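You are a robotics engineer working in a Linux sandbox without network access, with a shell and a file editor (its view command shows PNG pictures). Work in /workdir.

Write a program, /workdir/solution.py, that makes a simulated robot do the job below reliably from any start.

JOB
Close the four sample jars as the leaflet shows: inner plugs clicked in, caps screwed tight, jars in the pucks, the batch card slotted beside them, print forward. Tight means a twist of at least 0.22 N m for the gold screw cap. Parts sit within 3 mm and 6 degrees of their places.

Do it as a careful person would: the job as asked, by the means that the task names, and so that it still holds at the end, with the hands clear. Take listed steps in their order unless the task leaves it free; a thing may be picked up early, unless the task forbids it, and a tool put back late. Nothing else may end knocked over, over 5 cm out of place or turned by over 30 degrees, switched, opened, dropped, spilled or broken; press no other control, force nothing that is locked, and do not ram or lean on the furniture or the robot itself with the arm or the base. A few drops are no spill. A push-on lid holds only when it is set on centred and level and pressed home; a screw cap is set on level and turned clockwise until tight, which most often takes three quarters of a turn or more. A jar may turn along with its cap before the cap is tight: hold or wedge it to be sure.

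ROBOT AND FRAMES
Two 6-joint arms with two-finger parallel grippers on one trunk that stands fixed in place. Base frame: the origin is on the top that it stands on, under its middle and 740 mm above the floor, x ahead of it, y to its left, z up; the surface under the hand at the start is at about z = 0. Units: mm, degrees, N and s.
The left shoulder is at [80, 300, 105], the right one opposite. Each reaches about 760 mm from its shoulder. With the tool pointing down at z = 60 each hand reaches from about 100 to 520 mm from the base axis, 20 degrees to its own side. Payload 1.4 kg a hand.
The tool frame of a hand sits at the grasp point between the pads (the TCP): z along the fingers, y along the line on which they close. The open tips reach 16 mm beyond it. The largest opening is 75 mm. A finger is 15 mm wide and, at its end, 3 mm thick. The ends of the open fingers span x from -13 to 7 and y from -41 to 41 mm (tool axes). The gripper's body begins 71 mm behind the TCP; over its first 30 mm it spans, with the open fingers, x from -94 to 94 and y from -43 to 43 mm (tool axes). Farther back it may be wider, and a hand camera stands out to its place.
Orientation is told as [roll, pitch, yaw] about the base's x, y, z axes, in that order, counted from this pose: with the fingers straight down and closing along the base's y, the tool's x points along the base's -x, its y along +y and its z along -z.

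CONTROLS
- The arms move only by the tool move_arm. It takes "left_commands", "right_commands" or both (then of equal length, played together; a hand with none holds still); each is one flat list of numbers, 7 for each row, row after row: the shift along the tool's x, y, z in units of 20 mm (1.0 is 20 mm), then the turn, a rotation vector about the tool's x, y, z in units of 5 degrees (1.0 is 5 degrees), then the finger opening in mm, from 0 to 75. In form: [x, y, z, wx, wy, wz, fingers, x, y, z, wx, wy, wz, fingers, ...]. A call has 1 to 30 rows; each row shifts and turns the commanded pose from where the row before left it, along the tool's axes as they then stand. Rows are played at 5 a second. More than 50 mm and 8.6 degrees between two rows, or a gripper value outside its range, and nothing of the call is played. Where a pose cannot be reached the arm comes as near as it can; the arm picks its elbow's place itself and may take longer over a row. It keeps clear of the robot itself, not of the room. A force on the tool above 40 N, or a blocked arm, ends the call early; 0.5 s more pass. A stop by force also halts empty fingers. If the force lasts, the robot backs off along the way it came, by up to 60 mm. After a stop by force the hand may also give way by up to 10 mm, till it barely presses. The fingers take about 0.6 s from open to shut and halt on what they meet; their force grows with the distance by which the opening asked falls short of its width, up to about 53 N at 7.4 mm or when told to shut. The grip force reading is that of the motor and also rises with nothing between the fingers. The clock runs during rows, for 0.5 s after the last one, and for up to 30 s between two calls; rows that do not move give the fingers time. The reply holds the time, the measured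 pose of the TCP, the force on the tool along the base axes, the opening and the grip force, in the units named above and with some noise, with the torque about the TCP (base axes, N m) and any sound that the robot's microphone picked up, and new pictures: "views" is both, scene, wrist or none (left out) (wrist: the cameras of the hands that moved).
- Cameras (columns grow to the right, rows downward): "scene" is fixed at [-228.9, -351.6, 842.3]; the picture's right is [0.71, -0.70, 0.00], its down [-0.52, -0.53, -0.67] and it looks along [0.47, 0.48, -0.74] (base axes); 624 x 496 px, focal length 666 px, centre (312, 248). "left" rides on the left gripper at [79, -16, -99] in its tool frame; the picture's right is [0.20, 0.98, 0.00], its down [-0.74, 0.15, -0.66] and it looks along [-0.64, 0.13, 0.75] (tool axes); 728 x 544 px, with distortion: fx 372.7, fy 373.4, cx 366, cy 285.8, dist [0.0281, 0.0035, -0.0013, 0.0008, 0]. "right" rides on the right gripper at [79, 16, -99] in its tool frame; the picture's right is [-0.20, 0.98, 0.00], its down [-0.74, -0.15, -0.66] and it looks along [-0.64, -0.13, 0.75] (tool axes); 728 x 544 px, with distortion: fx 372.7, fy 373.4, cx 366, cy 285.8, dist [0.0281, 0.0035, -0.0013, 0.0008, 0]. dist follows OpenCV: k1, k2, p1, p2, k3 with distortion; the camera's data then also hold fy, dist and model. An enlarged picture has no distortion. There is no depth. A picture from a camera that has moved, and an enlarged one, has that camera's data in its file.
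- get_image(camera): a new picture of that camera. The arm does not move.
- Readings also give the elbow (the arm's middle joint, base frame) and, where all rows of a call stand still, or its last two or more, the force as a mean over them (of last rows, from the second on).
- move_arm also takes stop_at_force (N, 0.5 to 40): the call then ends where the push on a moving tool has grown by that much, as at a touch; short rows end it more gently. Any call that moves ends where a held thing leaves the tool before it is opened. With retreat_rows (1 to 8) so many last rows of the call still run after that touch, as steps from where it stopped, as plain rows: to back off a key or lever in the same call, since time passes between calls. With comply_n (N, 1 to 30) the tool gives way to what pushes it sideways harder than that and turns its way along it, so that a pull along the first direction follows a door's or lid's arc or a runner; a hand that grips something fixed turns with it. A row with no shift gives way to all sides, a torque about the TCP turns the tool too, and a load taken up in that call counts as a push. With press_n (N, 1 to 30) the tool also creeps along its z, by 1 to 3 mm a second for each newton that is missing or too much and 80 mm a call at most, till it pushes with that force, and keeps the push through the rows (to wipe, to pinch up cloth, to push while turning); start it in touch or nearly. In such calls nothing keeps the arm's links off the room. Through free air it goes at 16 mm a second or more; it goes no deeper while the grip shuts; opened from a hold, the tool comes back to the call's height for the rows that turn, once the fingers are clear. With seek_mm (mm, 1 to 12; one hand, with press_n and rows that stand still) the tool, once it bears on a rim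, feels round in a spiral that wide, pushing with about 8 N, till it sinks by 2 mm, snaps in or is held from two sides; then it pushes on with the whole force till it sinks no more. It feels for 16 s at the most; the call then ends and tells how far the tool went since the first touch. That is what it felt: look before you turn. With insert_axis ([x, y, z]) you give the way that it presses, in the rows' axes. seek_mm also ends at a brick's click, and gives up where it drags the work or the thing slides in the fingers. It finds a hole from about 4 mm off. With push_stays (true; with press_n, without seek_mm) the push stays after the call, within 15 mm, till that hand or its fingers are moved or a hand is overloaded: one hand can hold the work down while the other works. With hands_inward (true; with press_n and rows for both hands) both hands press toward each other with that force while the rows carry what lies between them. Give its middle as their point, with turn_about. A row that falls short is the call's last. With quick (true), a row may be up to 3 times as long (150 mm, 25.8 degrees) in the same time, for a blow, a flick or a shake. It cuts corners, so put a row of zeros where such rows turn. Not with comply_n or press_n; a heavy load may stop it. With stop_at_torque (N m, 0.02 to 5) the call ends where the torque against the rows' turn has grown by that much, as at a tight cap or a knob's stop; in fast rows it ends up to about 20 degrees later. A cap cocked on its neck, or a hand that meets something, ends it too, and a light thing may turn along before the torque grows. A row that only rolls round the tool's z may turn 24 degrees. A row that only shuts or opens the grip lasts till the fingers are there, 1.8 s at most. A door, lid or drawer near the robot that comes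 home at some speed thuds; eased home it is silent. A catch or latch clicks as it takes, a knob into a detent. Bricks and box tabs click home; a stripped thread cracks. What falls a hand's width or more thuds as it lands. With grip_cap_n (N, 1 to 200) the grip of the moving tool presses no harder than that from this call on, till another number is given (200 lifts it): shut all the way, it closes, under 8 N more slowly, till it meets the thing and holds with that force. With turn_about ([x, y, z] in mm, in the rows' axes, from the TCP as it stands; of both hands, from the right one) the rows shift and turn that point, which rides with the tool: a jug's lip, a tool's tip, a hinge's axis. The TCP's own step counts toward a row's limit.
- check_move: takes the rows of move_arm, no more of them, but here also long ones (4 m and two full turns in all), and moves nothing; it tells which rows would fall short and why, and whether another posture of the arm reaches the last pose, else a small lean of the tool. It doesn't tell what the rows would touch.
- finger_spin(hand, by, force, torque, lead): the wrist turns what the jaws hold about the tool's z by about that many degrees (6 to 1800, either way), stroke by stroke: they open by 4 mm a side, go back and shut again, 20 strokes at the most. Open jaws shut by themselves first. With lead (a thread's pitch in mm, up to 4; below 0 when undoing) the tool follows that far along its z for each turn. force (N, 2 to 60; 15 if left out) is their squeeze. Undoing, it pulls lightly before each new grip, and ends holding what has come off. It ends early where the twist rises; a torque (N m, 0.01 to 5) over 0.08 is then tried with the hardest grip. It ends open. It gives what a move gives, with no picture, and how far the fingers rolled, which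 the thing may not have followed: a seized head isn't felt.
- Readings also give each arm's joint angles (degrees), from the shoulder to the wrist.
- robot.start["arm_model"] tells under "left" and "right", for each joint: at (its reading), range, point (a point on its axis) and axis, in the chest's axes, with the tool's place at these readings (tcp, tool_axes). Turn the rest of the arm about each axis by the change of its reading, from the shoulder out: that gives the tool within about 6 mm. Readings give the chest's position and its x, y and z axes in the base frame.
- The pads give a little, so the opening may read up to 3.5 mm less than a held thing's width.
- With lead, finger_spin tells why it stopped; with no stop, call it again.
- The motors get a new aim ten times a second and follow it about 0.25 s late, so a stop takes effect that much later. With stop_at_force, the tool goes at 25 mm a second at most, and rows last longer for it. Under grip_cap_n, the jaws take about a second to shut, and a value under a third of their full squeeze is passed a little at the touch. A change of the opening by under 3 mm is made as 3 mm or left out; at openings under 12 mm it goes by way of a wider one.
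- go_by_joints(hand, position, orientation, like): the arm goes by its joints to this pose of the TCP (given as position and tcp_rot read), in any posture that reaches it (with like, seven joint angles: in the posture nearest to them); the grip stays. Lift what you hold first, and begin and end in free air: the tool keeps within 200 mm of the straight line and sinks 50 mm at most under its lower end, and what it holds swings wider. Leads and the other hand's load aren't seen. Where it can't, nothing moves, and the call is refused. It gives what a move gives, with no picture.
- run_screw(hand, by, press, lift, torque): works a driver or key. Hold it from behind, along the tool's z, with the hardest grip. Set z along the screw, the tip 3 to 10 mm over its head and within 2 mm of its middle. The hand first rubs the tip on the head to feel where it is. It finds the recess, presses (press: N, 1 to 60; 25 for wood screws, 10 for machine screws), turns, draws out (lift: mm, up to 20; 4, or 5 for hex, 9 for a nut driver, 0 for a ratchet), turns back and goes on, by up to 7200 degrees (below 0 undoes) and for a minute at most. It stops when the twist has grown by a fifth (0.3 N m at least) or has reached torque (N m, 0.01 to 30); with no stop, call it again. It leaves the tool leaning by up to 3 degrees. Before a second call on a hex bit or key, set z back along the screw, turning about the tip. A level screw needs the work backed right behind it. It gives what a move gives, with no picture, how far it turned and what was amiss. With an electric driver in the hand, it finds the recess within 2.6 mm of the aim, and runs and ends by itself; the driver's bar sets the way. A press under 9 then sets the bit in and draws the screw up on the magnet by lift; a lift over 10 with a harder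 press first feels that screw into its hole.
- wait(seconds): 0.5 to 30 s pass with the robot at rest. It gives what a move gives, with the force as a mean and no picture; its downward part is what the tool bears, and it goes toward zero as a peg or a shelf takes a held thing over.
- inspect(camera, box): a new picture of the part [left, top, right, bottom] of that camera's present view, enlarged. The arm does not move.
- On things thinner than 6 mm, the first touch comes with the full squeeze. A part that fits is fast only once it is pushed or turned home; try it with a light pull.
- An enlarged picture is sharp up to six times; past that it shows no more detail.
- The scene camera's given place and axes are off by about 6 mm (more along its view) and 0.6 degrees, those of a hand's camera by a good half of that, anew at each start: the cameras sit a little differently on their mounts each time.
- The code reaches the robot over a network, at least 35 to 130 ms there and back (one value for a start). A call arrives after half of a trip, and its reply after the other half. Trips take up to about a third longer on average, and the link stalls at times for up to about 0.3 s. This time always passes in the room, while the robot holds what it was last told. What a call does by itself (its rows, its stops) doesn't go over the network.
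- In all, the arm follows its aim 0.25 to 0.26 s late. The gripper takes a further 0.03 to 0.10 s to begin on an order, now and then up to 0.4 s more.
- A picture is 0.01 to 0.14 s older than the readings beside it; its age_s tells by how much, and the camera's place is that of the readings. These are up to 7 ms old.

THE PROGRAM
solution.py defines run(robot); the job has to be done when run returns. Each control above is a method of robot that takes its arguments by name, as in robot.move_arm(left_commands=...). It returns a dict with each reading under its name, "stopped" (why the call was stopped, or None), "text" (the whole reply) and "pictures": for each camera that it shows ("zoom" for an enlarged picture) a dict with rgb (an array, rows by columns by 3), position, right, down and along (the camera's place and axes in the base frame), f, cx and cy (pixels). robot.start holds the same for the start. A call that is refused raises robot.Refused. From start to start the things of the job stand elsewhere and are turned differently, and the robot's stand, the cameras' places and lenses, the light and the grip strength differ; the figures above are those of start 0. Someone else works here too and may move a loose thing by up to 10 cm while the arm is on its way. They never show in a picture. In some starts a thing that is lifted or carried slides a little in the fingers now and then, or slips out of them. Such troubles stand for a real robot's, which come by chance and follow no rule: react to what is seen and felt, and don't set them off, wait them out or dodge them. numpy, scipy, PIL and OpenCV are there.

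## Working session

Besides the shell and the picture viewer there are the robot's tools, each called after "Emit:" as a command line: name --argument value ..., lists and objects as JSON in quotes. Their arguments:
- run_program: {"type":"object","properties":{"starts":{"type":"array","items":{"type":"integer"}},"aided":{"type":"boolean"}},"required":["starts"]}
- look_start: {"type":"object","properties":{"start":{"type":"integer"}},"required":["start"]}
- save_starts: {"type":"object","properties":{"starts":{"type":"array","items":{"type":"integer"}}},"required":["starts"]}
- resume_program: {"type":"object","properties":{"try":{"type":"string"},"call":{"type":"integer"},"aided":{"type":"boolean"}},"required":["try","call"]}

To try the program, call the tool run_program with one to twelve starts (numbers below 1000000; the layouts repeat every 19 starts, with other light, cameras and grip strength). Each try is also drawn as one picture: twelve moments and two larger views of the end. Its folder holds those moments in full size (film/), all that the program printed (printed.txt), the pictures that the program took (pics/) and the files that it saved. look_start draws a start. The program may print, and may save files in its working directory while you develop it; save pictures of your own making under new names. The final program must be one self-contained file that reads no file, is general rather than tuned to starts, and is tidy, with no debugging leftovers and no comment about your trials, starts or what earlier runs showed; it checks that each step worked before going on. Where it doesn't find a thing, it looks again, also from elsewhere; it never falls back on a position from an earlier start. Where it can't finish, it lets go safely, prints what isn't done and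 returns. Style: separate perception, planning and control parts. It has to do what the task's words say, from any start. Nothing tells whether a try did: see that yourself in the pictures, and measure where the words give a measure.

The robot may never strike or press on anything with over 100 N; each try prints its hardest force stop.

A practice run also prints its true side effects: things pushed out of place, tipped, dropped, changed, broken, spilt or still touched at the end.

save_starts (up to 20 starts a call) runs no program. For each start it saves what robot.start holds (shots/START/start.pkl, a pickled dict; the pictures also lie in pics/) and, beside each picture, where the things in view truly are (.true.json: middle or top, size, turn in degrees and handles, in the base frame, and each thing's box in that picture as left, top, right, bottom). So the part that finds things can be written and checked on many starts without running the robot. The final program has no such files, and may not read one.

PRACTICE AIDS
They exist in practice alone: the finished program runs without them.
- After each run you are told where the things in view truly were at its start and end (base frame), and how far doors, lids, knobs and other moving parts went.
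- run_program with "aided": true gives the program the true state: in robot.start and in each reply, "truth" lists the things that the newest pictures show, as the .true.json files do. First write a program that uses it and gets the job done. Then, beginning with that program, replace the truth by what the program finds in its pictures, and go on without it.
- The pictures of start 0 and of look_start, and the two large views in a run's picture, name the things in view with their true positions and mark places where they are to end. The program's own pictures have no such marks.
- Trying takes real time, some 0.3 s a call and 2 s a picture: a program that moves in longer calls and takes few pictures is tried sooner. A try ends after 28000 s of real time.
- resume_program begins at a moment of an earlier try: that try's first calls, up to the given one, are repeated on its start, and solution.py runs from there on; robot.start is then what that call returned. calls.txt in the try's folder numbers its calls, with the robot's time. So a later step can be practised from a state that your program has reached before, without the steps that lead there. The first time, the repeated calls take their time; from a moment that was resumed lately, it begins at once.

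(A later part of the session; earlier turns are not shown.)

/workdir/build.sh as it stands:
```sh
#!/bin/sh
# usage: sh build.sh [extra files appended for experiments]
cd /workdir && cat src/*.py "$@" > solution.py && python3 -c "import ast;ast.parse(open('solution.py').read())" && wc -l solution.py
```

```bash
cd /workdir; cat src/60_planning.py src/70_arm.py
```

```text
# =============================================================================
# Planning: where a hand can be, how it gets there, and which hand does what
# =============================================================================

WIDEST = 75.0
TRAVEL_HEIGHT = 125.0       # of an empty hand
CARRY_HEIGHT = 55.0         # of a carried part's underside
HOVER = 6.0                 # between a part and what it is about to meet
CARD_HOVER = 55.0           # over a grip on the card, where the open fingers are clear of it
LEAST_MARGIN = 3.0          # degrees that the joints keep from their limits
TIP_CORNERS = np.array([[6.0, 0.0, 17.0], [-10.0, 0.0, 17.0]])
BODY_BEGINS = -55.0         # along the tool's z
LEANS = (12, 5, 19, 26, -2, 33, -10, -20, -30, 40)

# Bearing toward the other arm, distance from the arm's foot, height, further turn of the hand, lean.
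LOOKOUTS = [(20, 250, 230, 0, 22), (55, 250, 230, 0, 22), (80, 200, 170, 0, 8), (45, 190, 150, 0, 1),
            (0, 190, 150, 70, 1), (-30, 190, 150, 70, 1), (-35, 220, 190, 0, 11), (-15, 250, 230, 0, 22),
            (-20, 190, 150, -70, 1), (-75, 190, 150, 70, 1)]
RESTING = (-45, 200, 170, 0, 10)


def lookout_pose(arm, lookout, aside=0.0):
    inward = -np.sign(arm.foot[1])
    angle, distance, height, further, lean = lookout
    tool = pose(arm.foot + distance * direction(inward * (angle + aside)) + height * UP,
                hand_rotation(inward * (angle + aside + further), lean))
    return eased(arm, tool)


def viewpoint(arm, target, standoff, further=0.0, least_lean=0.0):
    """A reachable pose from which the fingers point at a target, which their camera then sees freely."""
    heading = bearing(target - arm.foot) + further
    for lean in np.arange(least_lean, 70.0, 2.0):
        rotation = hand_rotation(heading, lean)
        tool = pose(target - standoff * rotation[:, 2], rotation)
        tool = raised(tool, max(0.0, TRAVEL_HEIGHT - tool[2, 3]))
        if arm.margin(tool) > 2 * LEAST_MARGIN:
            return tool
    return None


def rack_viewpoints(arm, scene):
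    """Poses from which to search for the rack, the likeliest first."""
    tools = []
    if scene.rack is not None:
        pucks = sorted(apply(scene.rack, PUCKS), key=lambda puck: gap(puck, arm.foot))
        tools += [viewpoint(arm, puck, standoff, least_lean=20.0) for standoff in (210, 160) for puck in pucks[:2]]
    tools += [lookout_pose(arm, lookout, aside) for aside in (0, -15, 15) for lookout in LOOKOUTS[:2]]
    return [tool for tool in tools if tool is not None]


def leaned_into_reach(arm, tool, axis=None, pivot=None):
    """The pose with the fingertips swung outward by as little as brings it into reach, and that angle."""
    across = np.cross(direction(bearing(tool[:3, 3] - arm.foot)), UP)
    axis = across if axis is None else axis * np.sign(axis @ across)
    for angle in np.arange(0.0, 40.0, 1.5):
        leaned = turned_about(tool, tool[:3, 3] if pivot is None else pivot, angle * axis)
        if arm.margin(leaned) > LEAST_MARGIN:
            return leaned, angle
    return tool, math.inf


def hand_points(opening):
    """Points on the outside of the fingers, the gripper's body and its camera, in the tool's frame."""
    fingers = []
    for z in np.linspace(FINGER_TIP, BODY_BEGINS, 9):
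        front = np.interp(-z, [-FINGER_TIP, -BODY_BEGINS], [-11.0, -93.0])
        thickness = np.interp(-z, [-FINGER_TIP, 12.0, -BODY_BEGINS], [3.5, 9.0, 29.0])
        fingers += itertools.product((7.0, front / 2, front), (-opening / 2 - thickness, opening / 2 + thickness), [z])
        fingers += itertools.product([front], (-opening / 2, opening / 2), [z])
    body = itertools.product(np.linspace(-93.0, 10.0, 5), (-43, -21, 0, 21, 43), [BODY_BEGINS])
    camera = itertools.product((76, 104), (-30, 0, 30), (-86, -120))
    return np.array([*fingers, *body, *camera])


def underside_points(kind):
    if kind is CARD:
        return np.array([[0.0, y, 0.0] for y in range(-30, 31, 10)])
    return Outline.circle([0, 0, 0], kind.radius, count=12).points


def clearance(points, cylinders):
    """The least distance of points from upright cylinders (x, y, radius, top)."""
    beside = np.linalg.norm(points[:, None, :2] - cylinders[:, :2], axis=2) - cylinders[:, 2]
    return np.maximum(beside, points[:, None, 2] - cylinders[:, 3]).min(initial=math.inf)


def room_from_own_arm(arm, tool):
    """Roughly how far the hand keeps from its own foot and upper arm; the robot has the last word on this."""
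    reading, joints, _ = arm.kinematics.chain(arm.calibration.posture_for(tool)[0])
    balls = np.array([[80, -16 * np.sign(arm.foot[1]), -146, 70],
                      [0, -37, 0, 55], [0, 37, 0, 55], [-10, -44, -61, 70], [-10, 44, -61, 70]])
    centres = apply(reading, balls[:, :3])
    from_foot = distances_to_segment(centres, arm.foot, arm.foot + joints[1, 2] * UP) - 8.0
    return (np.minimum(from_foot, distances_to_segment(centres, joints[1], joints[2])) - balls[:, 3]).min()


def eased(arm, tool):
    """A pose in free air, leaned and shifted outward by as little as brings it into reach and off the own arm."""
    outward = direction(bearing(tool[:3, 3] - arm.foot))
    for shift in np.arange(0.0, 49.0, 8.0):
        result = leaned_into_reach(arm, shifted(tool, shift * outward))[0]
        if room_from_own_arm(arm, result) > 6.0:
            break
    return result


def room_for(arm, tool, points, obstacles):
    """How far the hand keeps from obstacles, the trunk and the other arm, and its body from the table."""
    placed = apply(tool, points)
    columns = [[0.0, 0.0, 60.0, math.inf], [arm.foot[0], -arm.foot[1], 140.0, math.inf]]
    return min(clearance(placed, np.r_[obstacles, columns]), placed[points[:, 2] <= BODY_BEGINS, 2].min() - 3.0)


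def route(arm, scene, goal):
    """Poses that lead straight up, across by the joints at a height that clears everything, and down."""
    points, lowest = hand_points(WIDEST), TRAVEL_HEIGHT
    if arm.load:
        points = np.r_[points, apply(arm.load.in_tool, underside_points(arm.load.kind))]
        lowest = CARRY_HEIGHT - (goal[:3, :3] @ arm.load.in_tool[:3, 3])[2]
    ends, obstacles = (arm.tool, goal), scene.obstacles()

    def lifted(tool, height):
        return eased(arm, raised(tool, height - tool[2, 3])) if height > tool[2, 3] + 1 else tool
    for height in np.arange(lowest, lowest + 91.0, 15.0):
        first, last = (arm.kinematics.solve(lifted(end, height))[0] for end in ends)
        count = max(1, math.ceil(np.abs((last - first) / [3.5, 3.5, 4.5, 7, 7, 7]).max()))
        across = [arm.kinematics.chain(angles)[0] for angles in np.linspace(first, last, count + 1)]
        across = [raised(tool, max(0.0, height - tool[2, 3])) for tool in across]
        if all(clearance(apply(tool, points), obstacles) > 11.0 for tool in across):
            break
    up, down = ([lifted(end, z) for z in np.arange(end[2, 3] + 25.0, height - 10.0, 25.0)] for end in ends)
    return up + [eased(arm, tool) for tool in across] + down[::-1] + [goal]


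def grip_in_part(kind, lean):
    """The tool's pose in the frame of an upright part, with the part's axis through the pads."""
    rotation = hand_rotation(0.0, lean)
    lowest = min((rotation @ corner)[2] for corner in TIP_CORNERS)
    return pose([-(rotation @ [-1.0, 0, 12.0])[0], 0.0, kind.tips_at - lowest], rotation)


def fingertip_on(point, rotation):
    """The tool's pose in which the tip of the shut fingers touches a point."""
    return pose(point - rotation @ TIP_CORNERS[0], rotation)


def spun(part, angle):
    """A part turned anticlockwise about its own axis."""
    return part @ pose(rotation=turn([0, 0, angle]))


@dataclass
class Stance:
    """A hand at a part: the part's pose, turned to suit the hand, and the tool's pose in the part's frame."""
    merit: float
    part: np.ndarray
    grip: np.ndarray

    def tool(self, height=0.0, clockwise=0.0):
        return raised(spun(self.part, -clockwise), height) @ self.grip


def stances_at(arm, scene, part, grip, opening, hover, stroke=0.0, least_margin=LEAST_MARGIN):
    """The headings of a hand at a round part that leave reach and room for a clockwise stroke, the best first."""
    outward = bearing(part[:3, 3] - arm.foot) - bearing(part[:3, 0]) + stroke / 2
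    if max(arm.margin(spun(part, outward + further) @ grip) for further in (-70, 0, 70)) < -20.0:
        return []
    stances, obstacles, points = [], scene.obstacles(but=part[:3, 3]), hand_points(opening)
    for further in range(-90, 91, 15):
        stance = Stance(0.0, spun(part, outward + further), grip)
        tools = [stance.tool(0.0, angle) for angle in np.linspace(0.0, stroke, 1 + math.ceil(stroke / 30.0))]
        margin = min(arm.margin(tool) for tool in [stance.tool(hover), *tools])
        room = margin > least_margin and min(room_for(arm, tool, points, obstacles) for tool in tools)
        if room > 1.0:
            room = min(room, 10.0, *(room_from_own_arm(arm, tool) - 5.0 for tool in tools))
            stance.merit = room + 0.5 * min(margin, 8.0) - 0.03 * abs(further)
            stances += [stance] * bool(room > -12.0)
    return sorted(stances, key=lambda stance: -stance.merit)


def finger_hover(kind):
    """How far over its grip the open hand is clear of a part."""
    return kind.height - kind.tips_at + HOVER


@dataclass
class Transfer:
    """One hand taking a thing from where it stands to a place."""
    merit: float
    arm: object
    thing: Thing
    stance: Stance
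    place: np.ndarray

    def is_like(self, other):
        distance, angle = distance_and_angle(self.stance.tool(), other.stance.tool())
        return self.arm is other.arm and distance < 15.0 and angle < 6.0


def direct_transfers(arm, scene, things, place):
    """The ways in which one arm can take one of some round things to a place."""
    kind, transfers = things[0].kind, []
    stroke = kind.first_turn if scene.on_rack(place[:3, 3]) else 0.0
    for lean in LEANS:
        grip = grip_in_part(kind, lean)
        for target in stances_at(arm, scene, place, grip, kind.grip_opening, kind.entry + 2 * HOVER, stroke)[:1]:
            for thing in things:
                effort = 0.08 * abs(lean - LEANS[0]) + stretch(arm, thing.position, place[:3, 3]) / 3e4
                for source in stances_at(arm, scene, thing.pose, grip, kind.grip_opening, finger_hover(kind))[:3]:
                    transfers.append(Transfer((source.merit + target.merit) / 2 - effort, arm, thing, source, place))
    return transfers


def best_first(transfers, most):
    return sorted(transfers, key=lambda transfer: -transfer.merit)[:most]


def free_spots(scene, kind, cost, but=None):
    """Places on the bare table in front of the rack with room all round, the cheapest first."""
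    obstacles = scene.obstacles(but)
    spots = [np.array([x, y, 0.0]) for x in range(170, 400, 20) for y in range(-400, 620, 20)]
    spots = [spot for spot in spots if clearance(spot[None], obstacles) > kind.radius + 30.0
             and not scene.on_rack(spot, kind.radius + 15.0)]
    return [pose(spot) for spot in sorted(spots, key=cost)]


def stretch(arm, *points):
    """A measure of how far points lie from where an arm works with ease."""
    return sum((gap(point, arm.foot) - 250.0) ** 2 for point in points)


def round_transfers(arms, scene, kind, place):
    """Ways to get a thing of a kind to a place, the best first; last come those to a spot on the way there."""
    things = [thing for thing in scene.of_kind(kind) if scene.on_rack(thing.position)] or scene.of_kind(kind)
    yield from best_first([way for arm in arms for way in direct_transfers(arm, scene, things, place)], 8)
    taker = min(arms, key=lambda arm: gap(place[:3, 3], arm.foot))
    for arm, thing in sorted(itertools.product(arms, things), key=lambda pair: gap(pair[0].foot, pair[1].position)):
        spots = free_spots(scene, kind, lambda spot: 2 * stretch(arm, spot) + stretch(taker, spot))
        for spot in spots[:24:6]:
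            yield from best_first(direct_transfers(arm, scene, [thing], spot), 12)


def card_lean(arm, stance, height, about_underside=False):
    """The pose at a height over a stance at the card, leaning out of the card's plane as reach needs, and that lean."""
    pivot = raised(stance.part, height)[:3, 3] if about_underside else None
    return leaned_into_reach(arm, stance.tool(height), stance.part[:3, 1], pivot)


def card_path(arm, stance, heights, about_underside=False):
    return [card_lean(arm, stance, height, about_underside)[0] for height in heights]


def between_pads(card_in_tool):
    """The card's pose in the tool's frame once the pads have drawn it flat between them."""
    normal = card_in_tool[:3, 0]
    flat = turned_about(card_in_tool, np.zeros(3), np.degrees(np.cross(normal, [0, np.sign(normal[1]), 0])))
    flat[1, 3] = 0.0
    return flat


def card_transfers(arms, scene, kind, slot):
    """The grips on the card's faces with which one hand reaches both its stand and the slot, the best first."""
    ways, card = [], scene.of_kind(kind)[0]
    around_card, around_slot = scene.obstacles(but=card.position), scene.obstacles(but=slot[:3, 3])
    for arm, heading, lean in itertools.product(arms, (90, -90), range(-20, 61, 10)):
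        for along, higher in ((0, 0), (-12, 0), (12, 0), (0, 15)):
            grip = pose([0, along, higher], turn([0, 0, heading])) @ grip_in_part(CARD, lean)
            source, target = Stance(0.0, card.pose, grip), Stance(0.0, slot, grip)
            taken, pick_lean = card_lean(arm, source, 0.0)
            hover_lean = card_lean(arm, source, CARD_HOVER)[1] if pick_lean < 14.0 else math.inf
            slot_lean = card_lean(arm, target, CARD.entry + HOVER, True)[1] if hover_lean < 24.0 else math.inf
            if slot_lean < 10.0:
                room = min(room_for(arm, taken, hand_points(CARD.grip_opening), around_card),
                           room_for(arm, target.tool(), hand_points(16.0), around_slot))
                effort = pick_lean + 0.2 * hover_lean + 2 * slot_lean + 0.05 * (abs(lean - 10) + abs(along) + higher)
                margin = min(arm.margin(source.tool(CARD_HOVER)), arm.margin(target.tool(CARD.entry + HOVER)))
                merit = min(room, 10.0) + 0.3 * np.clip(margin, 0.0, 8.0) - effort
                ways += [Transfer(merit, arm, card, source, slot)] * bool(room > 2.0)
    return best_first(ways, 24)


# =============================================================================
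# Control: one arm
# =============================================================================

class Trouble(Exception):
    """A step did not work out; the message says what was seen or felt."""


class Link:
    """The robot's controls, and the newest readings that came back from them."""

    def __init__(self, robot):
        self.robot, self.latest = robot, robot.start
        self.sounds = []

    def call(self, control, **arguments):
        try:
            reply = getattr(self.robot, control)(**arguments)
        except self.robot.Refused as refusal:
            raise Trouble(f"{control} was refused: {refusal}") from refusal
        if "left_position" in reply:
            self.latest = reply
        self.sounds += [line for line in reply["text"].splitlines() if line.startswith("heard")]
        return reply

    def heard(self, *sounds):
        """Whether one of these sounds was heard since this was last asked."""
        lines, self.sounds = self.sounds, []
        return any(sound in line for sound in sounds for line in lines)


def rows_through(start, waypoints, opening, stride, swing):
    """Rows of move_arm that lead from one pose through others, in straight lines."""
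    rows = []
    for target in waypoints:
        twist = twist_between(start, target)
        count = max(1, math.ceil(np.linalg.norm(twist[:3]) / stride), math.ceil(np.linalg.norm(twist[3:]) / swing))
        for k in range(count):
            shift = turn(twist[3:] * k / count).T @ twist[:3] / count
            rows.append([*(shift / 20.0), *(twist[3:] / count / 5.0), opening])
        start = target
    return rows


@dataclass
class Load:
    """What a hand holds, its pose in the tool's frame, and where it was taken from."""
    kind: Kind
    in_tool: np.ndarray
    origin: np.ndarray


class Arm:
    """Moves one hand to true poses, and takes its camera's pictures."""

    MOST_ROWS = 30
    MOST_NUDGE = 14.0
    STIFFNESS = np.array([80.0, 80.0, 80.0, 10.0, 10.0, 10.0])      # N m per radian

    def __init__(self, link, side):
        self.link, self.side = link, side
        self.kinematics = Kinematics(link.latest, side)
        self.calibration = Calibration(self.kinematics)
        self.foot = self.kinematics.base
        self.aim = self.reading
        self.opening = WIDEST
        self.load = None
        self.lost = None        # the kind of part that has just slipped out
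        self.parked = False
        self.tool_in_camera = inverse(View(link.latest["pictures"][side]).told_pose) @ self.reading

    # ---- readings

    def value(self, name):
        return self.link.latest[f"{self.side}_{name}"]

    @property
    def reading(self):
        angles = Rotation.from_euler("xyz", self.value("tcp_rot"), degrees=True)
        return pose(self.value("position"), angles.as_matrix() @ FINGERS_DOWN)

    @property
    def tool(self):
        return self.calibration.true_pose(self.reading)

    @property
    def width(self):
        return self.value("width")

    @property
    def held(self):
        """The pose of the part in the fingers."""
        return self.tool @ self.load.in_tool

    def stands_proud_of(self, place):
        """Whether the part in the fingers is not yet down at a place."""
        return self.held[2, 3] > place[2, 3] + self.load.kind.proud

    def twist_about(self, point):
        """The torque that resists a clockwise turn about the upright through a point (N m)."""
        lever = (self.tool[:3, 3] - point) / 1000.0
        return (self.value("ft_torque") + np.cross(lever, self.value("force")))[2]

    # ---- what the arm can do

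    def margin(self, tool):
        """Degrees that the joints keep from their limits with the hand at a true pose."""
        return self.calibration.posture_for(tool)[1]

    def could_follow(self, tools):
        """Ask the robot whether the hand can pass through these poses without meeting the robot itself."""
        tools = tools[::-math.ceil(len(tools) / 20)][:0:-1] + tools[-3:]
        rows = rows_through(self.aim, [self.calibration.reading_for(tool) for tool in tools], self.opening, 1e3, 180.0)
        return "fall short" not in self._send("check_move", rows)["text"]

    def loaded(self, reading, force, torque=(0, 0, 0)):
        """The command under which the soft joints, held at a reading, exert a force and torque."""
        angles = self.kinematics.solve(reading)[0]
        tool, points, axes = self.kinematics.chain(angles)
        moments = ((np.cross(tool[:3, 3] - points, force) / 1000.0 + torque) * axes).sum(1)
        return self.kinematics.chain(angles + np.degrees(moments / self.STIFFNESS))[0]

    # ---- moves

    def _send(self, control, rows, **options):
        return self.link.call(control, **{f"{self.side}_commands": [float(n) for row in rows for n in row]}, **options)

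    def _play(self, waypoints, stride=40.0, rest=0, **options):
        """Command the readings to pass through these poses; raises Trouble if they do not get through."""
        rows = rows_through(self.aim, waypoints, self.opening, stride, 8.0) + [[0] * 6 + [self.opening]] * rest
        for first in range(0, len(rows), self.MOST_ROWS):
            reply = self._send("move_arm", rows[first:first + self.MOST_ROWS], **options)
            self.calibration.moved_to(self.reading)
            stopped = reply["stopped"] or ("could not reach a pose" if "as far as the arm can" in reply["text"] else "")
            if self.load and ("left the tool" in stopped or self.width < self.load.kind.grip_width / 4):
                self.lost, self.load = self.load.kind, None
                stopped = f"lost the {self.lost.name}"
            if stopped:
                self.aim = self.reading
                raise Trouble(f"the {self.side} arm {stopped}")
        self.aim = waypoints[-1] if waypoints else self.aim

    def move(self, *tools, **options):
        """Straight lines through true poses."""
        self._play([self.calibration.reading_for(tool) for tool in tools], **options)

    def push(self, tools, force, **options):
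        """Pass through true poses while exerting a force."""
        self._play([self.loaded(self.calibration.reading_for(tool), force) for tool in tools], **options)

    def settle(self, tool, within=0.9, shaking=False):
        """In free air, nudge the aim until friction leaves the hand at a true pose, and go on from there.

        A move of the fingers shakes the joints loose; with `shaking`, that is allowed for.
        """
        target, first_aim = self.calibration.reading_for(tool), self.aim
        for change in (-4.0, 4.0) * 3:
            if shaking:
                self.set_fingers(self.opening + change)
            if max(distance_and_angle(self.reading, target)) < within:
                break
            nudged = self.aim @ twist_pose(0.55 * twist_between(self.reading, target))
            if distance_and_angle(first_aim, nudged)[0] > self.MOST_NUDGE:
                self._play([first_aim])
                raise Trouble(f"something is in the way of the {self.side} hand")
            self._play([nudged])
        self.aim = target

    def set_fingers(self, opening, force=None):
        self.opening = opening
        self._play([], rest=2, **({"grip_cap_n": force} if force else {}))

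    # ---- the hand's camera

    def look(self):
        picture = self.link.call("get_image", camera=self.side)["pictures"][self.side]
        return HandView(picture, self.calibration, self.reading, self.tool_in_camera, self.width)

    def find_fingers(self, view):
        """Learn from a picture of the open fingers how the camera sits on the hand."""
        outline = fingers_outline(self.width)
        fitter = EdgeFitter(view, lambda eye: outline)
        firsts = [fitter.search(self.tool_in_camera, (span, span, span), span / 10) for span in (5.0, 10.0, 20.0)]
        fits = [fitter.refine(self.tool_in_camera, spread(5, 5, 5, 0.3, 0.3, 0.3), first) for first in firsts]
        fit = max(fits, key=lambda each: each.count)
        if fit.good(0.6, 60):
            self.tool_in_camera = fit.in_camera
        return fit.good(0.6, 60)
```

```bash
cd /workdir; cat src/80_hands.py
```

```text
# =============================================================================
# Control: looking for things, picking them up and setting them down
# =============================================================================

class Hands:
    """The two arms, of which one works while the other is parked."""

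    LOOK_HEIGHT = 75.0      # over a grip, for a first look at what is to be gripped

    def __init__(self, robot):
        self.link = Link(robot)
        self.arms = [Arm(self.link, side) for side in ("left", "right")]
        self.scene = Scene()
        self.tried = []         # transfers that were begun, so that a second try is made differently

    def nearest(self, place):
        return min(self.arms, key=lambda arm: gap(place[:3, 3], arm.foot))

    def holding(self, kind):
        return next((arm for arm in self.arms if arm.load and arm.load.kind is kind), None)

    # ---- free moves

    def park(self, arm):
        if not arm.parked:
            arm.move(*route(arm, self.scene, lookout_pose(arm, RESTING)))
            arm.parked = True

    def make_way_for(self, arm):
        for other in self.arms:
            if other is not arm:
                self.park(other)

    def can_go(self, arm, goal, *then):
        """Whether the robot lets the hand travel to a goal, and on through some poses."""
        self.make_way_for(arm)
        return arm.could_follow(route(arm, self.scene, goal) + list(then))

    def travel(self, arm, tool):
        self.make_way_for(arm)
        arm.parked = False
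        arm.move(*route(arm, self.scene, tool), rest=1)
        if distance_and_angle(arm.tool, tool)[0] > 6.0:
            arm.settle(tool, within=3.0)

    def rise(self, arm, height, axis=None):
        """Straight up; where reach needs it the hand leans, about an axis if one is given."""
        heights = np.linspace(0.0, height, 4)[1:]
        arm.move(*(leaned_into_reach(arm, raised(arm.tool, z), axis)[0] for z in heights), stride=16.0, rest=1)

    # ---- looking

    def look(self, arm):
        """A picture by which the arm's calibration has been corrected, where it shows the rack."""
        view = arm.look()
        self.scene.locate(view)
        return view

    def views_of(self, place, standoff):
        """Pictures of a place from one side after another, taken by the nearer hand."""
        arm = self.nearest(place)
        for further in (0.0, 50.0, -50.0):
            tool = viewpoint(arm, place[:3, 3], standoff, further)
            if tool is not None and self.can_go(arm, tool):
                arm.opening = WIDEST
                self.travel(arm, tool)
                yield self.look(arm)

    def calibrate(self):
        """Each hand finds its own fingers and then the rack."""
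        for arm in self.arms:
            fingers_found = arm.find_fingers(View(self.link.robot.start["pictures"][arm.side]))
            for tool in rack_viewpoints(arm, self.scene):
                self.travel(arm, tool)
                fingers_found = fingers_found or arm.find_fingers(arm.look())
                if fingers_found and self.scene.acquire(arm.look()):
                    break
            else:
                raise Trouble(f"the {arm.side} hand's camera did not find the {'rack' if fingers_found else 'fingers'}")

    def survey(self, done):
        """Look over the table from one place after another until `done()` holds."""
        for aside, arm, lookout in itertools.product((0.0, 17.0), self.arms, LOOKOUTS):
            tool = lookout_pose(arm, lookout, aside)
            if not done() and self.can_go(arm, tool):
                arm.opening = WIDEST
                self.travel(arm, tool)
                self.scene.take_in(self.look(arm))

    def look_for(self, kind, place, first_view=None):
        """Look round a place until every part of a kind is accounted for again."""
        for view in itertools.chain([first_view] if first_view else [], self.views_of(place, 170.0)):
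            self.scene.take_in(view)
            if self.scene.unaccounted(kind) <= 0:
                return

    def find(self, kind):
        """Make sure that a loose thing of a kind is known."""
        self.survey(lambda: self.scene.of_kind(kind))
        if not self.scene.of_kind(kind):
            raise Trouble(f"no loose {kind.name} is to be seen")

    def sight(self, arm, thing):
        """Measure a thing under the hand; if it has been moved, look for it and raise Trouble."""
        view = self.look(arm)
        if not self.scene.confirm(view, thing):
            self.scene.things.remove(thing)
            self.look_for(thing.kind, thing.pose, view)
            raise Trouble(f"a {thing.kind.name} was no longer where it had been seen")

    # ---- picking up

    def can_pick(self, transfer):
        """Whether the robot lets the hand get to a grip, and a little past it."""
        arm, stance = transfer.arm, transfer.stance
        over, down = eased(arm, stance.tool(self.LOOK_HEIGHT)), leaned_into_reach(arm, stance.tool())[0]
        return self.can_go(arm, over, down, shifted(down, -3.0 * direction(bearing(down[:3, 3] - arm.foot))))

    def lower_round(self, arm, tools, exactly=False):
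        """Lower the open fingers round something, and check that they got down."""
        arm.move(*tools, stride=8.0)
        if arm.tool[2, 3] < tools[-1][2, 3] + 8.0:
            arm.settle(tools[-1], shaking=exactly)
        if arm.tool[2, 3] > tools[-1][2, 3] + 3.5:
            raise Trouble("the fingers met something on their way down")

    def shut_on(self, arm, kind, force):
        """Shut the fingers, and check that they stop at the width of a kind of part."""
        arm.set_fingers(0.0, force)
        width = arm.width
        if not max(kind.grip_width / 4, kind.grip_width - 4.5) < width < kind.grip_width + 1.5:
            arm.set_fingers(kind.grip_opening)
            raise Trouble(f"the fingers shut to {width:.1f} mm, which is no {kind.name}")

    def take(self, arm, thing, part):
        self.shut_on(arm, thing.kind, thing.kind.grip_force)
        arm.load = Load(thing.kind, inverse(arm.tool) @ part, thing.pose)
        self.scene.take_away(thing)

    def pick_round(self, transfer):
        arm, thing, stance = transfer.arm, transfer.thing, transfer.stance
        hover, arm.opening = finger_hover(thing.kind), thing.kind.grip_opening
        self.travel(arm, eased(arm, stance.tool(self.LOOK_HEIGHT)))
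        self.sight(arm, thing)
        stance.part[:3, 3] = thing.position
        arm.move(stance.tool(hover + 10.0), stance.tool(hover), stride=20.0)
        self.sight(arm, thing)
        stance.part[:3, 3] = thing.position
        arm.settle(stance.tool(hover), within=1.8)
        self.lower_round(arm, [stance.tool()], exactly=thing.kind is PLUG)
        self.take(arm, thing, stance.part)
        arm.move(stance.tool(hover), stride=10.0)

    def pick_card(self, transfer):
        arm, card, stance = transfer.arm, transfer.thing, transfer.stance
        arm.opening = CARD.grip_opening
        self.travel(arm, eased(arm, stance.tool(self.LOOK_HEIGHT)))
        self.sight(arm, card)
        stance.part = card.pose
        self.travel(arm, *card_path(arm, stance, [CARD_HOVER]))
        self.sight(arm, card)
        stance.part = card.pose
        arm.settle(*card_path(arm, stance, [CARD_HOVER]), within=1.8)
        self.lower_round(arm, card_path(arm, stance, [40.0, 25.0, 12.0, 0.0]))
        self.take(arm, card, card.pose)
        arm.load.in_tool = between_pads(arm.load.in_tool)
        arm.move(*card_path(arm, stance, [6.0, 12.0, 20.0, 32.0]), stride=5.0)

    # ---- carrying and setting down

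    def watch_load(self, arm):
        """Measure how the held part sits in the fingers, and the arm against the rack."""
        load, view = arm.load, arm.look()
        fit = view.measure_held(load.kind.held_outline, load.in_tool, load.kind.slides_by)
        if fit.good(0.5, 25):
            load.in_tool = view.in_tool(fit)
        self.scene.locate(view, [Thing(load.kind, view.tool @ load.in_tool, 1.0)])

    def hold_over(self, arm, place, height):
        """Bring the held part over a place, looking until the aim holds; returns the stance there."""
        def aim():
            stance = Stance(0.0, place, inverse(arm.load.in_tool))
            return card_path(arm, stance, [height], True)[0] if arm.load.kind is CARD else stance.tool(height)
        self.travel(arm, leaned_into_reach(arm, raised(aim(), 12.0))[0])
        self.watch_load(arm)
        for _ in range(4):
            aimed = arm.calibration.reading_for(aim())
            arm.move(aim(), stride=15.0, rest=1)
            self.watch_load(arm)
            if max(distance_and_angle(aimed, arm.calibration.reading_for(aim()))) < 1.5:
                break
        return Stance(0.0, place, inverse(arm.load.in_tool))

    def lower_into(self, arm, place, over, *way_in):
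        """Lower the held part from just over a place; tells whether it got there."""
        kind = arm.load.kind
        arm.move(over, stride=10.0)
        arm.settle(over)
        arm.move(*way_in, stride=4.0, rest=1)
        if kind is not PLUG and arm.stands_proud_of(place):
            self.wiggle_down(arm, place, way_in[-1])
        return not arm.stands_proud_of(place) and gap(arm.held[:3, 3], place[:3, 3]) < kind.play

    def wiggle_down(self, arm, place, tool):
        """Bear down on what has caught on a rim, and push it a little way to one side after another."""
        across, along = place[:3, 0], place[:3, 1]
        for side, force in itertools.product((-across, across, -along, along), (1.2, 2.2, 3.2)):
            if arm.stands_proud_of(place) and (arm.held[:3, 3] - place[:3, 3]) @ side < 2.5:
                arm.push([raised(tool, arm.tool[2, 3] - tool[2, 3] - 2.0)], force * side - 3.0 * UP, stride=6.0)
        arm.move(tool, stride=4.0, rest=1)

    def set_down_round(self, arm, place):
        """Set the held round part down at a place, still gripping it; returns the stance there."""
        kind, grip = arm.load.kind, inverse(arm.load.in_tool)
        in_rack = self.scene.on_rack(place[:3, 3])
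        entry, lowest, stroke = (kind.entry, kind.lowered_to, kind.first_turn) if in_rack else (4.0, -2.0, 0.0)
        stances = stances_at(arm, self.scene, place, grip, kind.grip_opening, entry + HOVER, stroke, least_margin=1.0)
        stance = next((each for each in stances if self.can_go(arm, each.tool(entry + HOVER), each.tool())), None)
        if stance is None:
            raise Trouble(f"the {arm.side} hand cannot set the {kind.name} down as it holds it")
        for _ in range(3):
            stance = self.hold_over(arm, stance.part, entry + HOVER)
            if self.lower_into(arm, place, stance.tool(entry + 3.5), stance.tool(lowest)):
                return stance
            arm.move(stance.tool(entry + HOVER), stride=10.0)
        raise Trouble(f"the {kind.name} did not go down into its place")

    def insert_card(self, arm, slot):
        for _ in range(3):
            stance = self.hold_over(arm, slot, CARD.entry + HOVER)
            if self.lower_into(arm, slot, *card_path(arm, stance, [CARD.entry + 3.5, 10.0, 5.0, CARD.lowered_to], True)):
                return
            arm.move(raised(arm.tool, CARD.entry + HOVER + slot[2, 3] - arm.held[2, 3]), stride=6.0)
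        raise Trouble("the card did not go into the slot")

    def let_go(self, arm):
        """Ease the grip, open the fingers and lift them clear of what they held."""
        kind, arm.load = arm.load.kind, None
        arm.set_fingers(arm.width + 3.5)
        arm.set_fingers(16.0 if kind is CARD else kind.grip_opening)
        self.rise(arm, max(45.0, finger_hover(kind) + 10.0), np.cross(arm.tool[:3, 1], UP) if kind is CARD else None)

    def put_on_table(self, arm, spot):
        stance = self.set_down_round(arm, spot)
        self.scene.things.append(Thing(arm.load.kind, stance.part, 0.5))
        self.let_go(arm)

    def put_aside(self, arm):
        """Free a hand: the card goes back into its stand, another part onto the bare table."""
        load = arm.load
        if load.kind is CARD:
            self.insert_card(arm, load.origin)
            self.scene.things.append(Thing(CARD, load.origin, 0.5))
            self.let_go(arm)
            return
        spots = free_spots(self.scene, load.kind, lambda spot: stretch(arm, spot) + 10.0 * gap(spot, arm.tool[:3, 3]))
        for spot in spots[:40:4]:
            if stances_at(arm, self.scene, spot, inverse(load.in_tool), load.kind.grip_opening, 2 * HOVER):
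                self.put_on_table(arm, spot)
                return
        raise Trouble(f"there is no room to put the {load.kind.name} down")

    def fetch(self, kind, place):
        """Pick up a thing of a kind with a hand that can take it to a place; returns that arm."""
        for _ in range(3):
            if self.holding(kind):
                return self.holding(kind)
            self.find(kind)
            transfers = (card_transfers if kind is CARD else round_transfers)(self.arms, self.scene, kind, place)
            untried = (each for each in transfers if not any(map(each.is_like, self.tried)))
            transfer = next(filter(self.can_pick, untried), None)
            if transfer is None:
                self.scene.things, self.tried = [thing for thing in self.scene.things if thing.kind is not kind], []
                raise Trouble(f"no hand gets at a {kind.name}")
            self.tried.append(transfer)
            (self.pick_card if kind is CARD else self.pick_round)(transfer)
            if transfer.place is not place:
                self.put_on_table(transfer.arm, transfer.place)
        raise Trouble(f"no hand gets a {kind.name} to its place")

    # ---- after trouble

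    def recover(self):
        """Put down what a hand still holds, lift the hands clear, and look for what they have lost."""
        for arm in self.arms:
            if arm.load and arm.load.kind is not CARD:
                self.put_aside(arm)
            elif not arm.load and not arm.parked:
                arm.set_fingers(max(arm.opening, min(WIDEST, arm.width + 12.0)))
                self.rise(arm, max(10.0, TRAVEL_HEIGHT - arm.tool[2, 3]))
            if arm.lost:
                kind, arm.lost = arm.lost, None
                self.look_for(kind, levelled(arm.tool, 0.0))
```

```bash
cd /workdir; cat src/90_job.py; cat dev/debug.py; cat dev/resume.py
```

```text
# =============================================================================
# The job, in the leaflet's order
# =============================================================================

TIGHT = 0.22                # N m
SLANT = 30.0                # degrees by which a push from the upright wedges a jar in its puck


class Job:
    """Jars into the pucks, plugs, caps, card. Each step checks its result and may be tried again."""

    TRIES = 6
    PLUG_FORCES = (34, 38)
    RUNNING_FORCES = (14, 14, 14)
    TIGHTENING_FORCES = (36, 36, 38, 38, 38)

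    def __init__(self, robot):
        self.hands = Hands(robot)
        self.scene, self.link = self.hands.scene, self.hands.link
        self.clicked = set()    # the pucks whose plugs were heard to click in
        self.undone = []

    def do(self):
        self.hands.calibrate()
        self.hands.survey(lambda: all(self.scene.unaccounted(kind) <= 0 for kind in KINDS))
        pucks = range(len(PUCKS))
        for what, step in (("jar", self.set_jar), ("plug", self.fit_plug), ("cap", self.screw_cap)):
            pucks = [index for index in pucks if self.attempt(f"the {what} of puck {index + 1}", step, index)]
        self.attempt("the batch card", self.slot_card)

    def attempt(self, what, step, *arguments):
        for _ in range(self.TRIES):
            try:
                step(*arguments)
                return True
            except Trouble as trouble:
                reason = trouble
                print(f"{what}: {reason}")
            with contextlib.suppress(Trouble):
                self.hands.recover()
        self.undone.append(f"{what} ({reason})")
        return False

    def finish(self):
        """Leave the hands empty and clear, and tell what is not done."""
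        for arm in self.hands.arms:
            with contextlib.suppress(Trouble):
                if arm.load:
                    self.hands.put_aside(arm)
            with contextlib.suppress(Trouble):
                self.hands.park(arm)
        for what in self.undone:
            print(f"Not done: {what}")

    # ---- checking a place in the rack

    def find_at_seat(self, arm, kind, index):
        """The pose of the part at a place in the rack; if it looks amiss, it is looked at from other sides."""
        views = itertools.chain([self.hands.look(arm)], self.hands.views_of(self.scene.seat(kind, index), 130.0))
        amiss = []
        for view in views:
            part = self.scene.measure_seated(view, kind, index)
            if part is not None and self.scene.lies_well(part, kind, index):
                return part
            amiss += [] if part is None else [part]
            if len(amiss) == (1 if kind is PLUG else 2):
                break
        if not amiss:
            self.scene.seated.remove((kind, index))
            self.hands.look_for(kind, levelled(self.scene.seat(kind, index), 0.0))
            raise Trouble(f"the {kind.name} is not to be seen at its place")
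        return amiss[-1]

    def check_seated(self, arm, kind, index):
        """A part that does not lie well counts as loose again, and is the next to be picked up."""
        part = self.find_at_seat(arm, kind, index)
        if not self.scene.lies_well(part, kind, index):
            self.scene.seated.remove((kind, index))
            self.scene.things.append(Thing(kind, part, 1.0))
            raise Trouble(f"the {kind.name} does not lie well at its place")

    def stand_over(self, kind, index, grips, strokes=(0.0,), least_margin=LEAST_MARGIN):
        """Bring the nearer hand over a part in the rack; returns the arm, its stance and the stroke it has room for."""
        seat = self.scene.seat(kind, index)
        arm, opening = self.hands.nearest(seat), kind.grip_opening
        for stroke, grip in itertools.product(strokes, grips):
            for stance in stances_at(arm, self.scene, seat, grip, opening, finger_hover(kind), stroke, least_margin):
                arm.opening = opening
                self.hands.travel(arm, leaned_into_reach(arm, stance.tool(45.0))[0])
                return arm, stance, stroke
        raise Trouble(f"no hand gets at the {kind.name}")

    # ---- jars

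    def set_jar(self, index):
        seat = self.scene.seat(JAR, index)
        arm = self.hands.nearest(seat)
        if (JAR, index) not in self.scene.seated:
            arm = self.hands.fetch(JAR, seat)
            self.hands.set_down_round(arm, seat)
            self.scene.seated.append((JAR, index))
            self.hands.let_go(arm)
        self.check_seated(arm, JAR, index)

    # ---- plugs

    def fit_plug(self, index):
        if (PLUG, index) not in self.scene.seated:
            seat = self.scene.seat(PLUG, index)
            arm = self.hands.fetch(PLUG, seat)
            self.link.heard()
            self.hands.set_down_round(arm, seat)
            self.scene.seated.append((PLUG, index))
            self.hands.let_go(arm)
        grips = [fingertip_on(PLUG_HEIGHT * UP, hand_rotation(0.0, lean)) for lean in (12, 19, 26, 33)]
        for _ in range(4):
            arm, stance, _ = self.stand_over(PLUG, index, grips, least_margin=3 * LEAST_MARGIN)
            plug = self.find_at_seat(arm, PLUG, index)
            if self.scene.lies_well(plug, PLUG, index):
                return self.press_plug(arm, stance, index)
            self.straighten_plug(arm, stance, plug)
        raise Trouble("the plug does not lie level in the jar's mouth")

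    def fingertip_over(self, arm, stance, point):
        """Shut the fingers and hold their tip just over a point; returns the pose in which it touches."""
        touching = fingertip_on(point, stance.tool()[:3, :3])
        if distance_and_angle(arm.tool, touching)[1] > 10.0:
            self.hands.travel(arm, leaned_into_reach(arm, raised(touching, 40.0))[0])
        arm.set_fingers(0.0, 10.0)
        arm.move(raised(touching, HOVER + 3.0), stride=15.0)
        arm.settle(raised(touching, HOVER + 3.0), within=1.3)
        return touching

    def straighten_plug(self, arm, stance, plug):
        """Press the raised side of a crooked plug down on the jar's rim, and draw the plug into the mouth."""
        offset = (plug[:3, 3] - stance.part[:3, 3]) * [1, 1, 0]
        raised_side = direction(bearing(offset - 17.0 * plug[:3, 2]))
        point = stance.part[:3, 3] + offset + 15.0 * raised_side + (PLUG.entry + PLUG_HEIGHT) * UP
        flat = self.fingertip_over(arm, stance, point)
        centred = shifted(flat, -offset - 1.5 * raised_side - 3.5 * UP)
        arm.push([flat], -2.0 * UP, stride=3.0, rest=1)
        arm.push([centred], -2.0 * UP - 1.5 * raised_side, stride=1.5, rest=1)
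        arm.move(raised(centred, 3 * HOVER), stride=6.0)

    def press_plug(self, arm, stance, index):
        """Press firmly on the plug's middle with the shut fingers, and harder if it does not click in."""
        touching = self.fingertip_over(arm, stance, apply(stance.part, PLUG_HEIGHT * UP))
        arm.move(touching, stride=4.0, rest=1)
        for force in self.PLUG_FORCES:
            try:
                arm.push([touching], -force * UP, stride=5.0, rest=1)
            finally:
                if self.link.heard("snap", "click"):
                    self.clicked.add(index)
            if index in self.clicked:
                break
        arm.move(touching, raised(touching, 2 * HOVER), stride=12.0)
        if index not in self.clicked:
            raise Trouble("the plug did not click in")

    # ---- caps

    def screw_cap(self, index):
        if (CAP, index) not in self.scene.seated:
            seat = self.scene.seat(CAP, index)
            arm = self.hands.fetch(CAP, seat)
            stance = self.hands.set_down_round(arm, seat)
            self.scene.seated.append((CAP, index))
            self.turn_cap(arm, stance, CAP.first_turn, -7.0 * UP)
            self.hands.let_go(arm)
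        self.tighten_cap(index)

    def turn_cap(self, arm, stance, stroke, force):
        """One clockwise stroke under a push."""
        arm.push([stance.tool()], force, stride=8.0)
        arm.push([stance.tool(0.0, angle) for angle in np.linspace(0.0, stroke, math.ceil(stroke / 6.0))[1:]], force)
        arm.move(stance.tool(0.0, stroke), stride=12.0)

    def feel_twist(self, arm, stance, angles, force, enough=math.inf):
        """Turn clockwise step by step under a push; returns the mean twist felt over the last steps."""
        twists, last = [], angles[0]
        arm.push([stance.tool(0.0, last)], force, stride=8.0)
        for angle in angles[1:]:
            arm.push([stance.tool(0.0, (last + angle) / 2), stance.tool(0.0, angle)], force)
            twists.append(arm.twist_about(stance.part[:3, 3]))
            last = angle
            if len(twists) > 5 and np.mean(twists[-5:]) > enough:
                break
        arm.move(stance.tool(0.0, last), stride=12.0)
        return np.mean(twists[-5:])

    def regrip(self, arm, stance):
        """Take the open fingers back to the beginning of a stroke, and shut them on the cap."""
        arm.set_fingers(CAP.grip_opening)
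        turned = wrapped(bearing(stance.tool()[:3, 1]) - bearing(arm.tool[:3, 1]))
        arm.move(*(stance.tool(0.0, angle) for angle in np.linspace(turned, 0.0, 2 + int(abs(turned) / 7.5))[1:]))
        arm.settle(stance.tool(), within=1.3)
        self.hands.shut_on(arm, CAP, 200.0)

    def tighten_cap(self, index):
        """Screw the cap down, stroke by stroke; a slanting push holds the jar against the wall of its puck."""
        grips = [grip_in_part(CAP, lean) for lean in (30, 24)]
        arm, stance, stroke = self.stand_over(CAP, index, grips, (104.0, 80.0, 56.0))
        self.check_seated(arm, CAP, index)
        outward = direction(bearing(stance.part[:3, 3] - arm.foot))
        slanting = math.sin(math.radians(SLANT)) * outward - math.cos(math.radians(SLANT)) * UP
        angles, hover = np.arange(0.0, stroke + 1.0, 8.0), finger_hover(CAP)
        self.hands.travel(arm, stance.tool(hover))
        arm.settle(stance.tool(hover), within=1.8)
        self.hands.lower_round(arm, [stance.tool()])
        friction, twist = self.feel_twist(arm, stance, angles[:8], 0.0 * UP), 0.0
        self.link.heard()
        for force in self.RUNNING_FORCES:
            self.regrip(arm, stance)
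            self.turn_cap(arm, stance, stroke, force * slanting)
        for force in self.TIGHTENING_FORCES:
            if twist < TIGHT + 0.07:
                self.regrip(arm, stance)
                felt = self.feel_twist(arm, stance, angles, force * slanting, friction + TIGHT + 0.07)
                twist = max(twist, felt - friction)
        arm.set_fingers(CAP.grip_opening)
        self.hands.rise(arm, 45.0)
        self.check_seated(arm, CAP, index)
        if self.link.heard("crack"):
            self.undone.append(f"the thread of cap {index + 1}, which cracked")
        elif twist < TIGHT + 0.02:
            raise Trouble(f"the cap took a twist of only {twist:.2f} N m")
        print(f"cap {index + 1} is tight at {twist:.2f} N m")

    # ---- the card

    def slot_card(self):
        slot = self.scene.seat(CARD, 0)
        arm = self.hands.nearest(slot)
        if (CARD, 0) not in self.scene.seated:
            arm = self.hands.fetch(CARD, slot)
            self.hands.insert_card(arm, slot)
            self.scene.seated.append((CARD, 0))
            self.hands.let_go(arm)
        arm.opening = WIDEST
        self.hands.travel(arm, viewpoint(arm, slot[:3, 3] + 40.0 * UP, 110.0, least_lean=15.0))
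        self.check_seated(arm, CARD, 0)


def run(robot):
    job = Job(robot)
    try:
        job.do()
    except Trouble as trouble:
        job.undone.append(f"the job ({trouble})")
    job.finish()


# ---- dev only: tracing by wrapping
import pickle, time as _time, functools, traceback
np.set_printoptions(precision=1, suppress=True, linewidth=200)
_out = open("dev.txt", "w"); _L = [None]; _calls = [0]; _t0 = _time.time(); TRUTH = {}
_print = print
def say(*a):
    _print(f"[{_L[0].latest['t']:.0f} #{_calls[0]}]" if _L[0] else "", *a, file=_out); _out.flush()
def print(*a):
    say("PRINT", *a)
    if "tight at" not in str(a[0]): _print(*a)
def extra(L):
    keep = [l for l in L["text"].splitlines() if not l.startswith(("t:", "left_", "right_", "chest", "truth", "left joints allow", "right joints allow", "stops so far", "picture"))]
    return " / ".join(keep)[:300]
LOG = []
_call = Link.call
def _logged(self, control, **a):
    _L[0] = self; r = _call(self, control, **a); _calls[0] += 1
    if r.get("truth"): TRUTH["t"] = r["truth"]
    if control == "move_arm" and extra(r): say("   *", extra(r))
    LOG.append((control, a, {k: v for k, v in r.items() if k not in ("pictures", "truth")})); return r
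Link.call = _logged
def tr(kind, at, within=45):
    T = [t for t in TRUTH.get("t", []) if t["name"].endswith(kind.name) and gap(t["centre"], at) < within]
    return " ".join(f"T{[round(x) for x in t['centre'][:2]]}z{t['foot_top_z']}t{t['tilt']}y{t['yaw']:.0f}" for t in T)
_n = [0]; VIEWS = []
def wrap(cls, name, after=None, before=None):
    get = (lambda n: globals()[n]) if cls is None else (lambda n: getattr(cls, n))
    f = get(name)
    @functools.wraps(f)
    def g(*a, **k):
        if before: before(*a, **k)
        r = f(*a, **k)
        if after: after(r, *a, **k)
        return r
    if cls is None: globals()[name] = g
    else: setattr(cls, name, g)
_last = {}
def _fit(r, view, outline_for, *a, **k):
    _last["fit"] = r; _last["outline"] = outline_for
wrap(HandView, "measure", _fit); wrap(HandView, "measure_held", _fit)
def overlay(view, tag):
    fit = _last["fit"]; im = cv2.resize(view.rgb, None, fx=1.5, fy=1.5, interpolation=cv2.INTER_CUBIC)
    o = _last["outline"](inverse(fit.in_camera)[:3, 3]); pix = view.pixels(apply(fit.in_camera, o.points))
    for u, v in (pix[view.shows(pix)] + .5) * 1.5 - .5:
        cv2.circle(im, (int(u * 16), int(v * 16)), 10, (255, 0, 0), -1, cv2.LINE_AA, 4)
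    cv2.imwrite(f"o{_calls[0]:04d}_{tag}.jpg", im[..., ::-1])
def sup(): return f"{_last['fit'].support:.2f}/{_last['fit'].count}"
def _look(view, arm):
    _last["view"] = view
    VIEWS.append((_calls[0], arm.side, view.reading, arm.tool_in_camera, arm.width, arm.calibration.state.copy(), arm.calibration.covariance.copy(), None if arm.load is None else (arm.load.kind.name, arm.load.in_tool)))
wrap(Arm, "look", _look)
def things(scene): return " ".join(f"{t.kind.name}({t.position[0]:.0f},{t.position[1]:.0f},{t.position[2]:.0f})" for t in sorted(scene.things, key=lambda t: t.kind.name))
wrap(Scene, "acquire", lambda r, s, v: say("acquire", r, None if s.rack is None else s.rack[:2, 3], v.calibration.state[:6]))
wrap(Scene, "locate", lambda r, *a, **k: _last.update(rack=("R" if _last["fit"].good(.6, 70) or _last["fit"].good(.7, 35) else "r") + sup()))
wrap(Scene, "take_in", lambda r, s, v: say(" take_in", _last.get("rack"), [s.unaccounted(k) for k in KINDS]))
wrap(Hands, "survey", lambda r, h, *a: (say("things", things(h.scene)) if _last.get("things") != things(h.scene) and _last.get("n") != len(VIEWS) else None, _last.update(things=things(h.scene), n=len(VIEWS))), before=lambda h, *a: _last.update(n=len(VIEWS)))
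wrap(Hands, "look_for", lambda r, h, *a: say("things", things(h.scene)))
wrap(Scene, "confirm", lambda r, s, v, t: (say("  confirm", t.kind.name, r, sup(), _last["rack"], t.position, "moved", t.position - _last["was"], tr(t.kind, t.position)), overlay(v, "confirm") if not r or t.kind is CARD else 0), before=lambda s, v, t: _last.update(was=t.position.copy()))
wrap(Scene, "measure_seated", lambda r, s, v, k, i: (say("  seated", k.name, sup(), _last["rack"], None if r is None else twist_between(s.seat(k, i), r), tr(k, s.seat(k, i)[:3, 3])), overlay(v, "seated_" + k.name)))
def _held(r, view, outline, in_tool, slack):
    _last["held"] = f"{sup()} {twist_between(in_tool, view.in_tool(r))}"
    if r.support < 0.7 or slack[0] < 1: overlay(view, "held")
wrap(HandView, "measure_held", _held)
wrap(Hands, "watch_load", lambda r, h, arm: say("  held", _last["held"], _last["rack"], "w", arm.width, "at", apply(arm.held, [0, 0, arm.load.kind.height / 2]), f"t{tilt_of(arm.held):.0f}", tr(arm.load.kind, arm.held[:3, 3], 20)))
def lean_of(g): return -math.degrees(math.atan2(-g[0, 2], -g[2, 2])) if abs(g[1, 2]) < 1e-3 else math.degrees(math.acos(-g[2, 2]))
def _plan(ok, h, r):
    say("PLAN" if ok else "REFUSED", f"{r.arm.side} {r.thing.kind.name} {r.thing.position} -> {r.place[:3, 3]} merit {r.merit:.1f} lean {lean_of(r.stance.grip):.0f} grip {r.stance.grip[:3, 3]} heading {wrapped(bearing(-r.stance.tool()[:3, 0]) - bearing(r.thing.position - r.arm.foot)):.0f}", "" if ok else LOG[-1][2]["text"][:200])
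wrap(Hands, "can_pick", _plan)
wrap(Hands, "take", lambda r, h, arm, t, part: say("  tips at", round(min(apply(arm.tool, TIP_CORNERS)[:, 2]) - part[2, 3], 1)))
wrap(Hands, "shut_on", lambda r, h, arm, *a: say("  grip w", arm.width, arm.value("finger_force")))
wrap(Hands, "set_down_round", lambda r, h, arm, *a, **k: say("  down", twist_between(r.part, arm.tool @ arm.load.in_tool), arm.value("force")))
wrap(Hands, "insert_card", lambda r, j, arm, slot: say("  down", twist_between(slot, arm.tool @ arm.load.in_tool), arm.value("force")))
wrap(Job, "turn_cap", lambda r, j, arm, st, stroke, force, *a: say(f"  turn {stroke:.0f} F{np.linalg.norm(force):.0f}"))
wrap(Job, "feel_twist", lambda r, j, arm, st, angles, force, *a: say(f"  feel F{np.linalg.norm(force):.0f} twist {r:.2f}"))
wrap(Hands, "wiggle_down", before=lambda *a: say("  WIGGLE"))
wrap(Job, "straighten_plug", before=lambda *a: say("  STRAIGHTEN"))
wrap(Job, "stand_over", lambda r, j, kind, *a, **k: say("  stand_over", kind.name, r[0].side, f"lean {lean_of(r[1].grip):.0f} stroke {r[2]} merit {r[1].merit:.1f}"))
wrap(Link, "heard", lambda r, l, *a: say("  snap at", l.latest["left_force"], l.latest["right_force"]) if r else 0)
SNAPS = {}
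def snapshot(j):
    sc = j.scene
    return copy.deepcopy(dict(
        arms=[dict(state=a.calibration.state, covariance=a.calibration.covariance, angles=a.calibration.angles, aim=a.aim, opening=a.opening, parked=a.parked, tool_in_camera=a.tool_in_camera,
                   load=a.load and (a.load.kind.name, a.load.in_tool, a.load.origin)) for a in j.hands.arms],
        rack=sc.rack, things=[(t.kind.name, t.pose, t.quality) for t in sc.things], seated=[(k.name, i) for k, i in sc.seated], emptied=sc.emptied,
        latest={k: v for k, v in j.link.latest.items() if k not in ("pictures", "truth")}))
def _attempt(j, what, *a):
    say("==", what, f"real {_time.time() - _t0:.0f}"); SNAPS[_calls[0]] = (what, snapshot(j))
wrap(Job, "attempt", before=_attempt)
wrap(Hands, "recover", before=lambda h: say("  RECOVER"))
_run = run
def run(robot):
    try: _run(robot)
    except Exception: say(traceback.format_exc()); raise
    finally:
        say("END real", round(_time.time() - _t0)); pickle.dump((dict(robot.start, pictures=None), LOG, VIEWS, SNAPS), open("log.pkl", "wb"))


# ---- dev only: take up a logged run at the beginning of one of its attempts
import json as _json
from PIL import Image as _Image
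def restore(robot, run, call):
    folder = f"/workdir/runs/{run}/"
    start, _, _, snaps = pickle.load(open(folder + "log.pkl", "rb"))
    what, s = snaps[call]
    start["pictures"] = {h: dict(_json.load(open(folder + f"pics/000_{h}.json")), rgb=np.array(_Image.open(folder + f"pics/000_{h}.png").convert("RGB"))) for h in ("left", "right")}
    class Proxy:
        def __getattr__(self, name): return start if name == "start" else getattr(robot, name)
    job = Job(Proxy()); kinds = {k.name: k for k in KINDS}; sc = job.scene
    job.link.latest = s["latest"]; _L[0] = job.link; _calls[0] = call
    for arm, a in zip(job.hands.arms, s["arms"]):
        arm.calibration.state, arm.calibration.covariance, arm.calibration.angles = a["state"], a["covariance"], a["angles"]
        arm.aim, arm.opening, arm.parked, arm.tool_in_camera = a["aim"], a["opening"], a["parked"], a["tool_in_camera"]
        arm.load = a["load"] and Load(kinds[a["load"][0]], *a["load"][1:])
    sc.rack, sc.emptied = s["rack"], s["emptied"]
    sc.things = [Thing(kinds[k], p, q) for k, p, q in s["things"]]; sc.seated = [(kinds[k], i) for k, i in s["seated"]]
    say("RESUMED", what)
    return job
def experiment(f):
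    global _run
    _run = f
```

```bash
cd /workdir; rm -rf src_old6; cp -r src src_old6; sh build.sh dev/debug.py
```

```text
2130 solution.py
```

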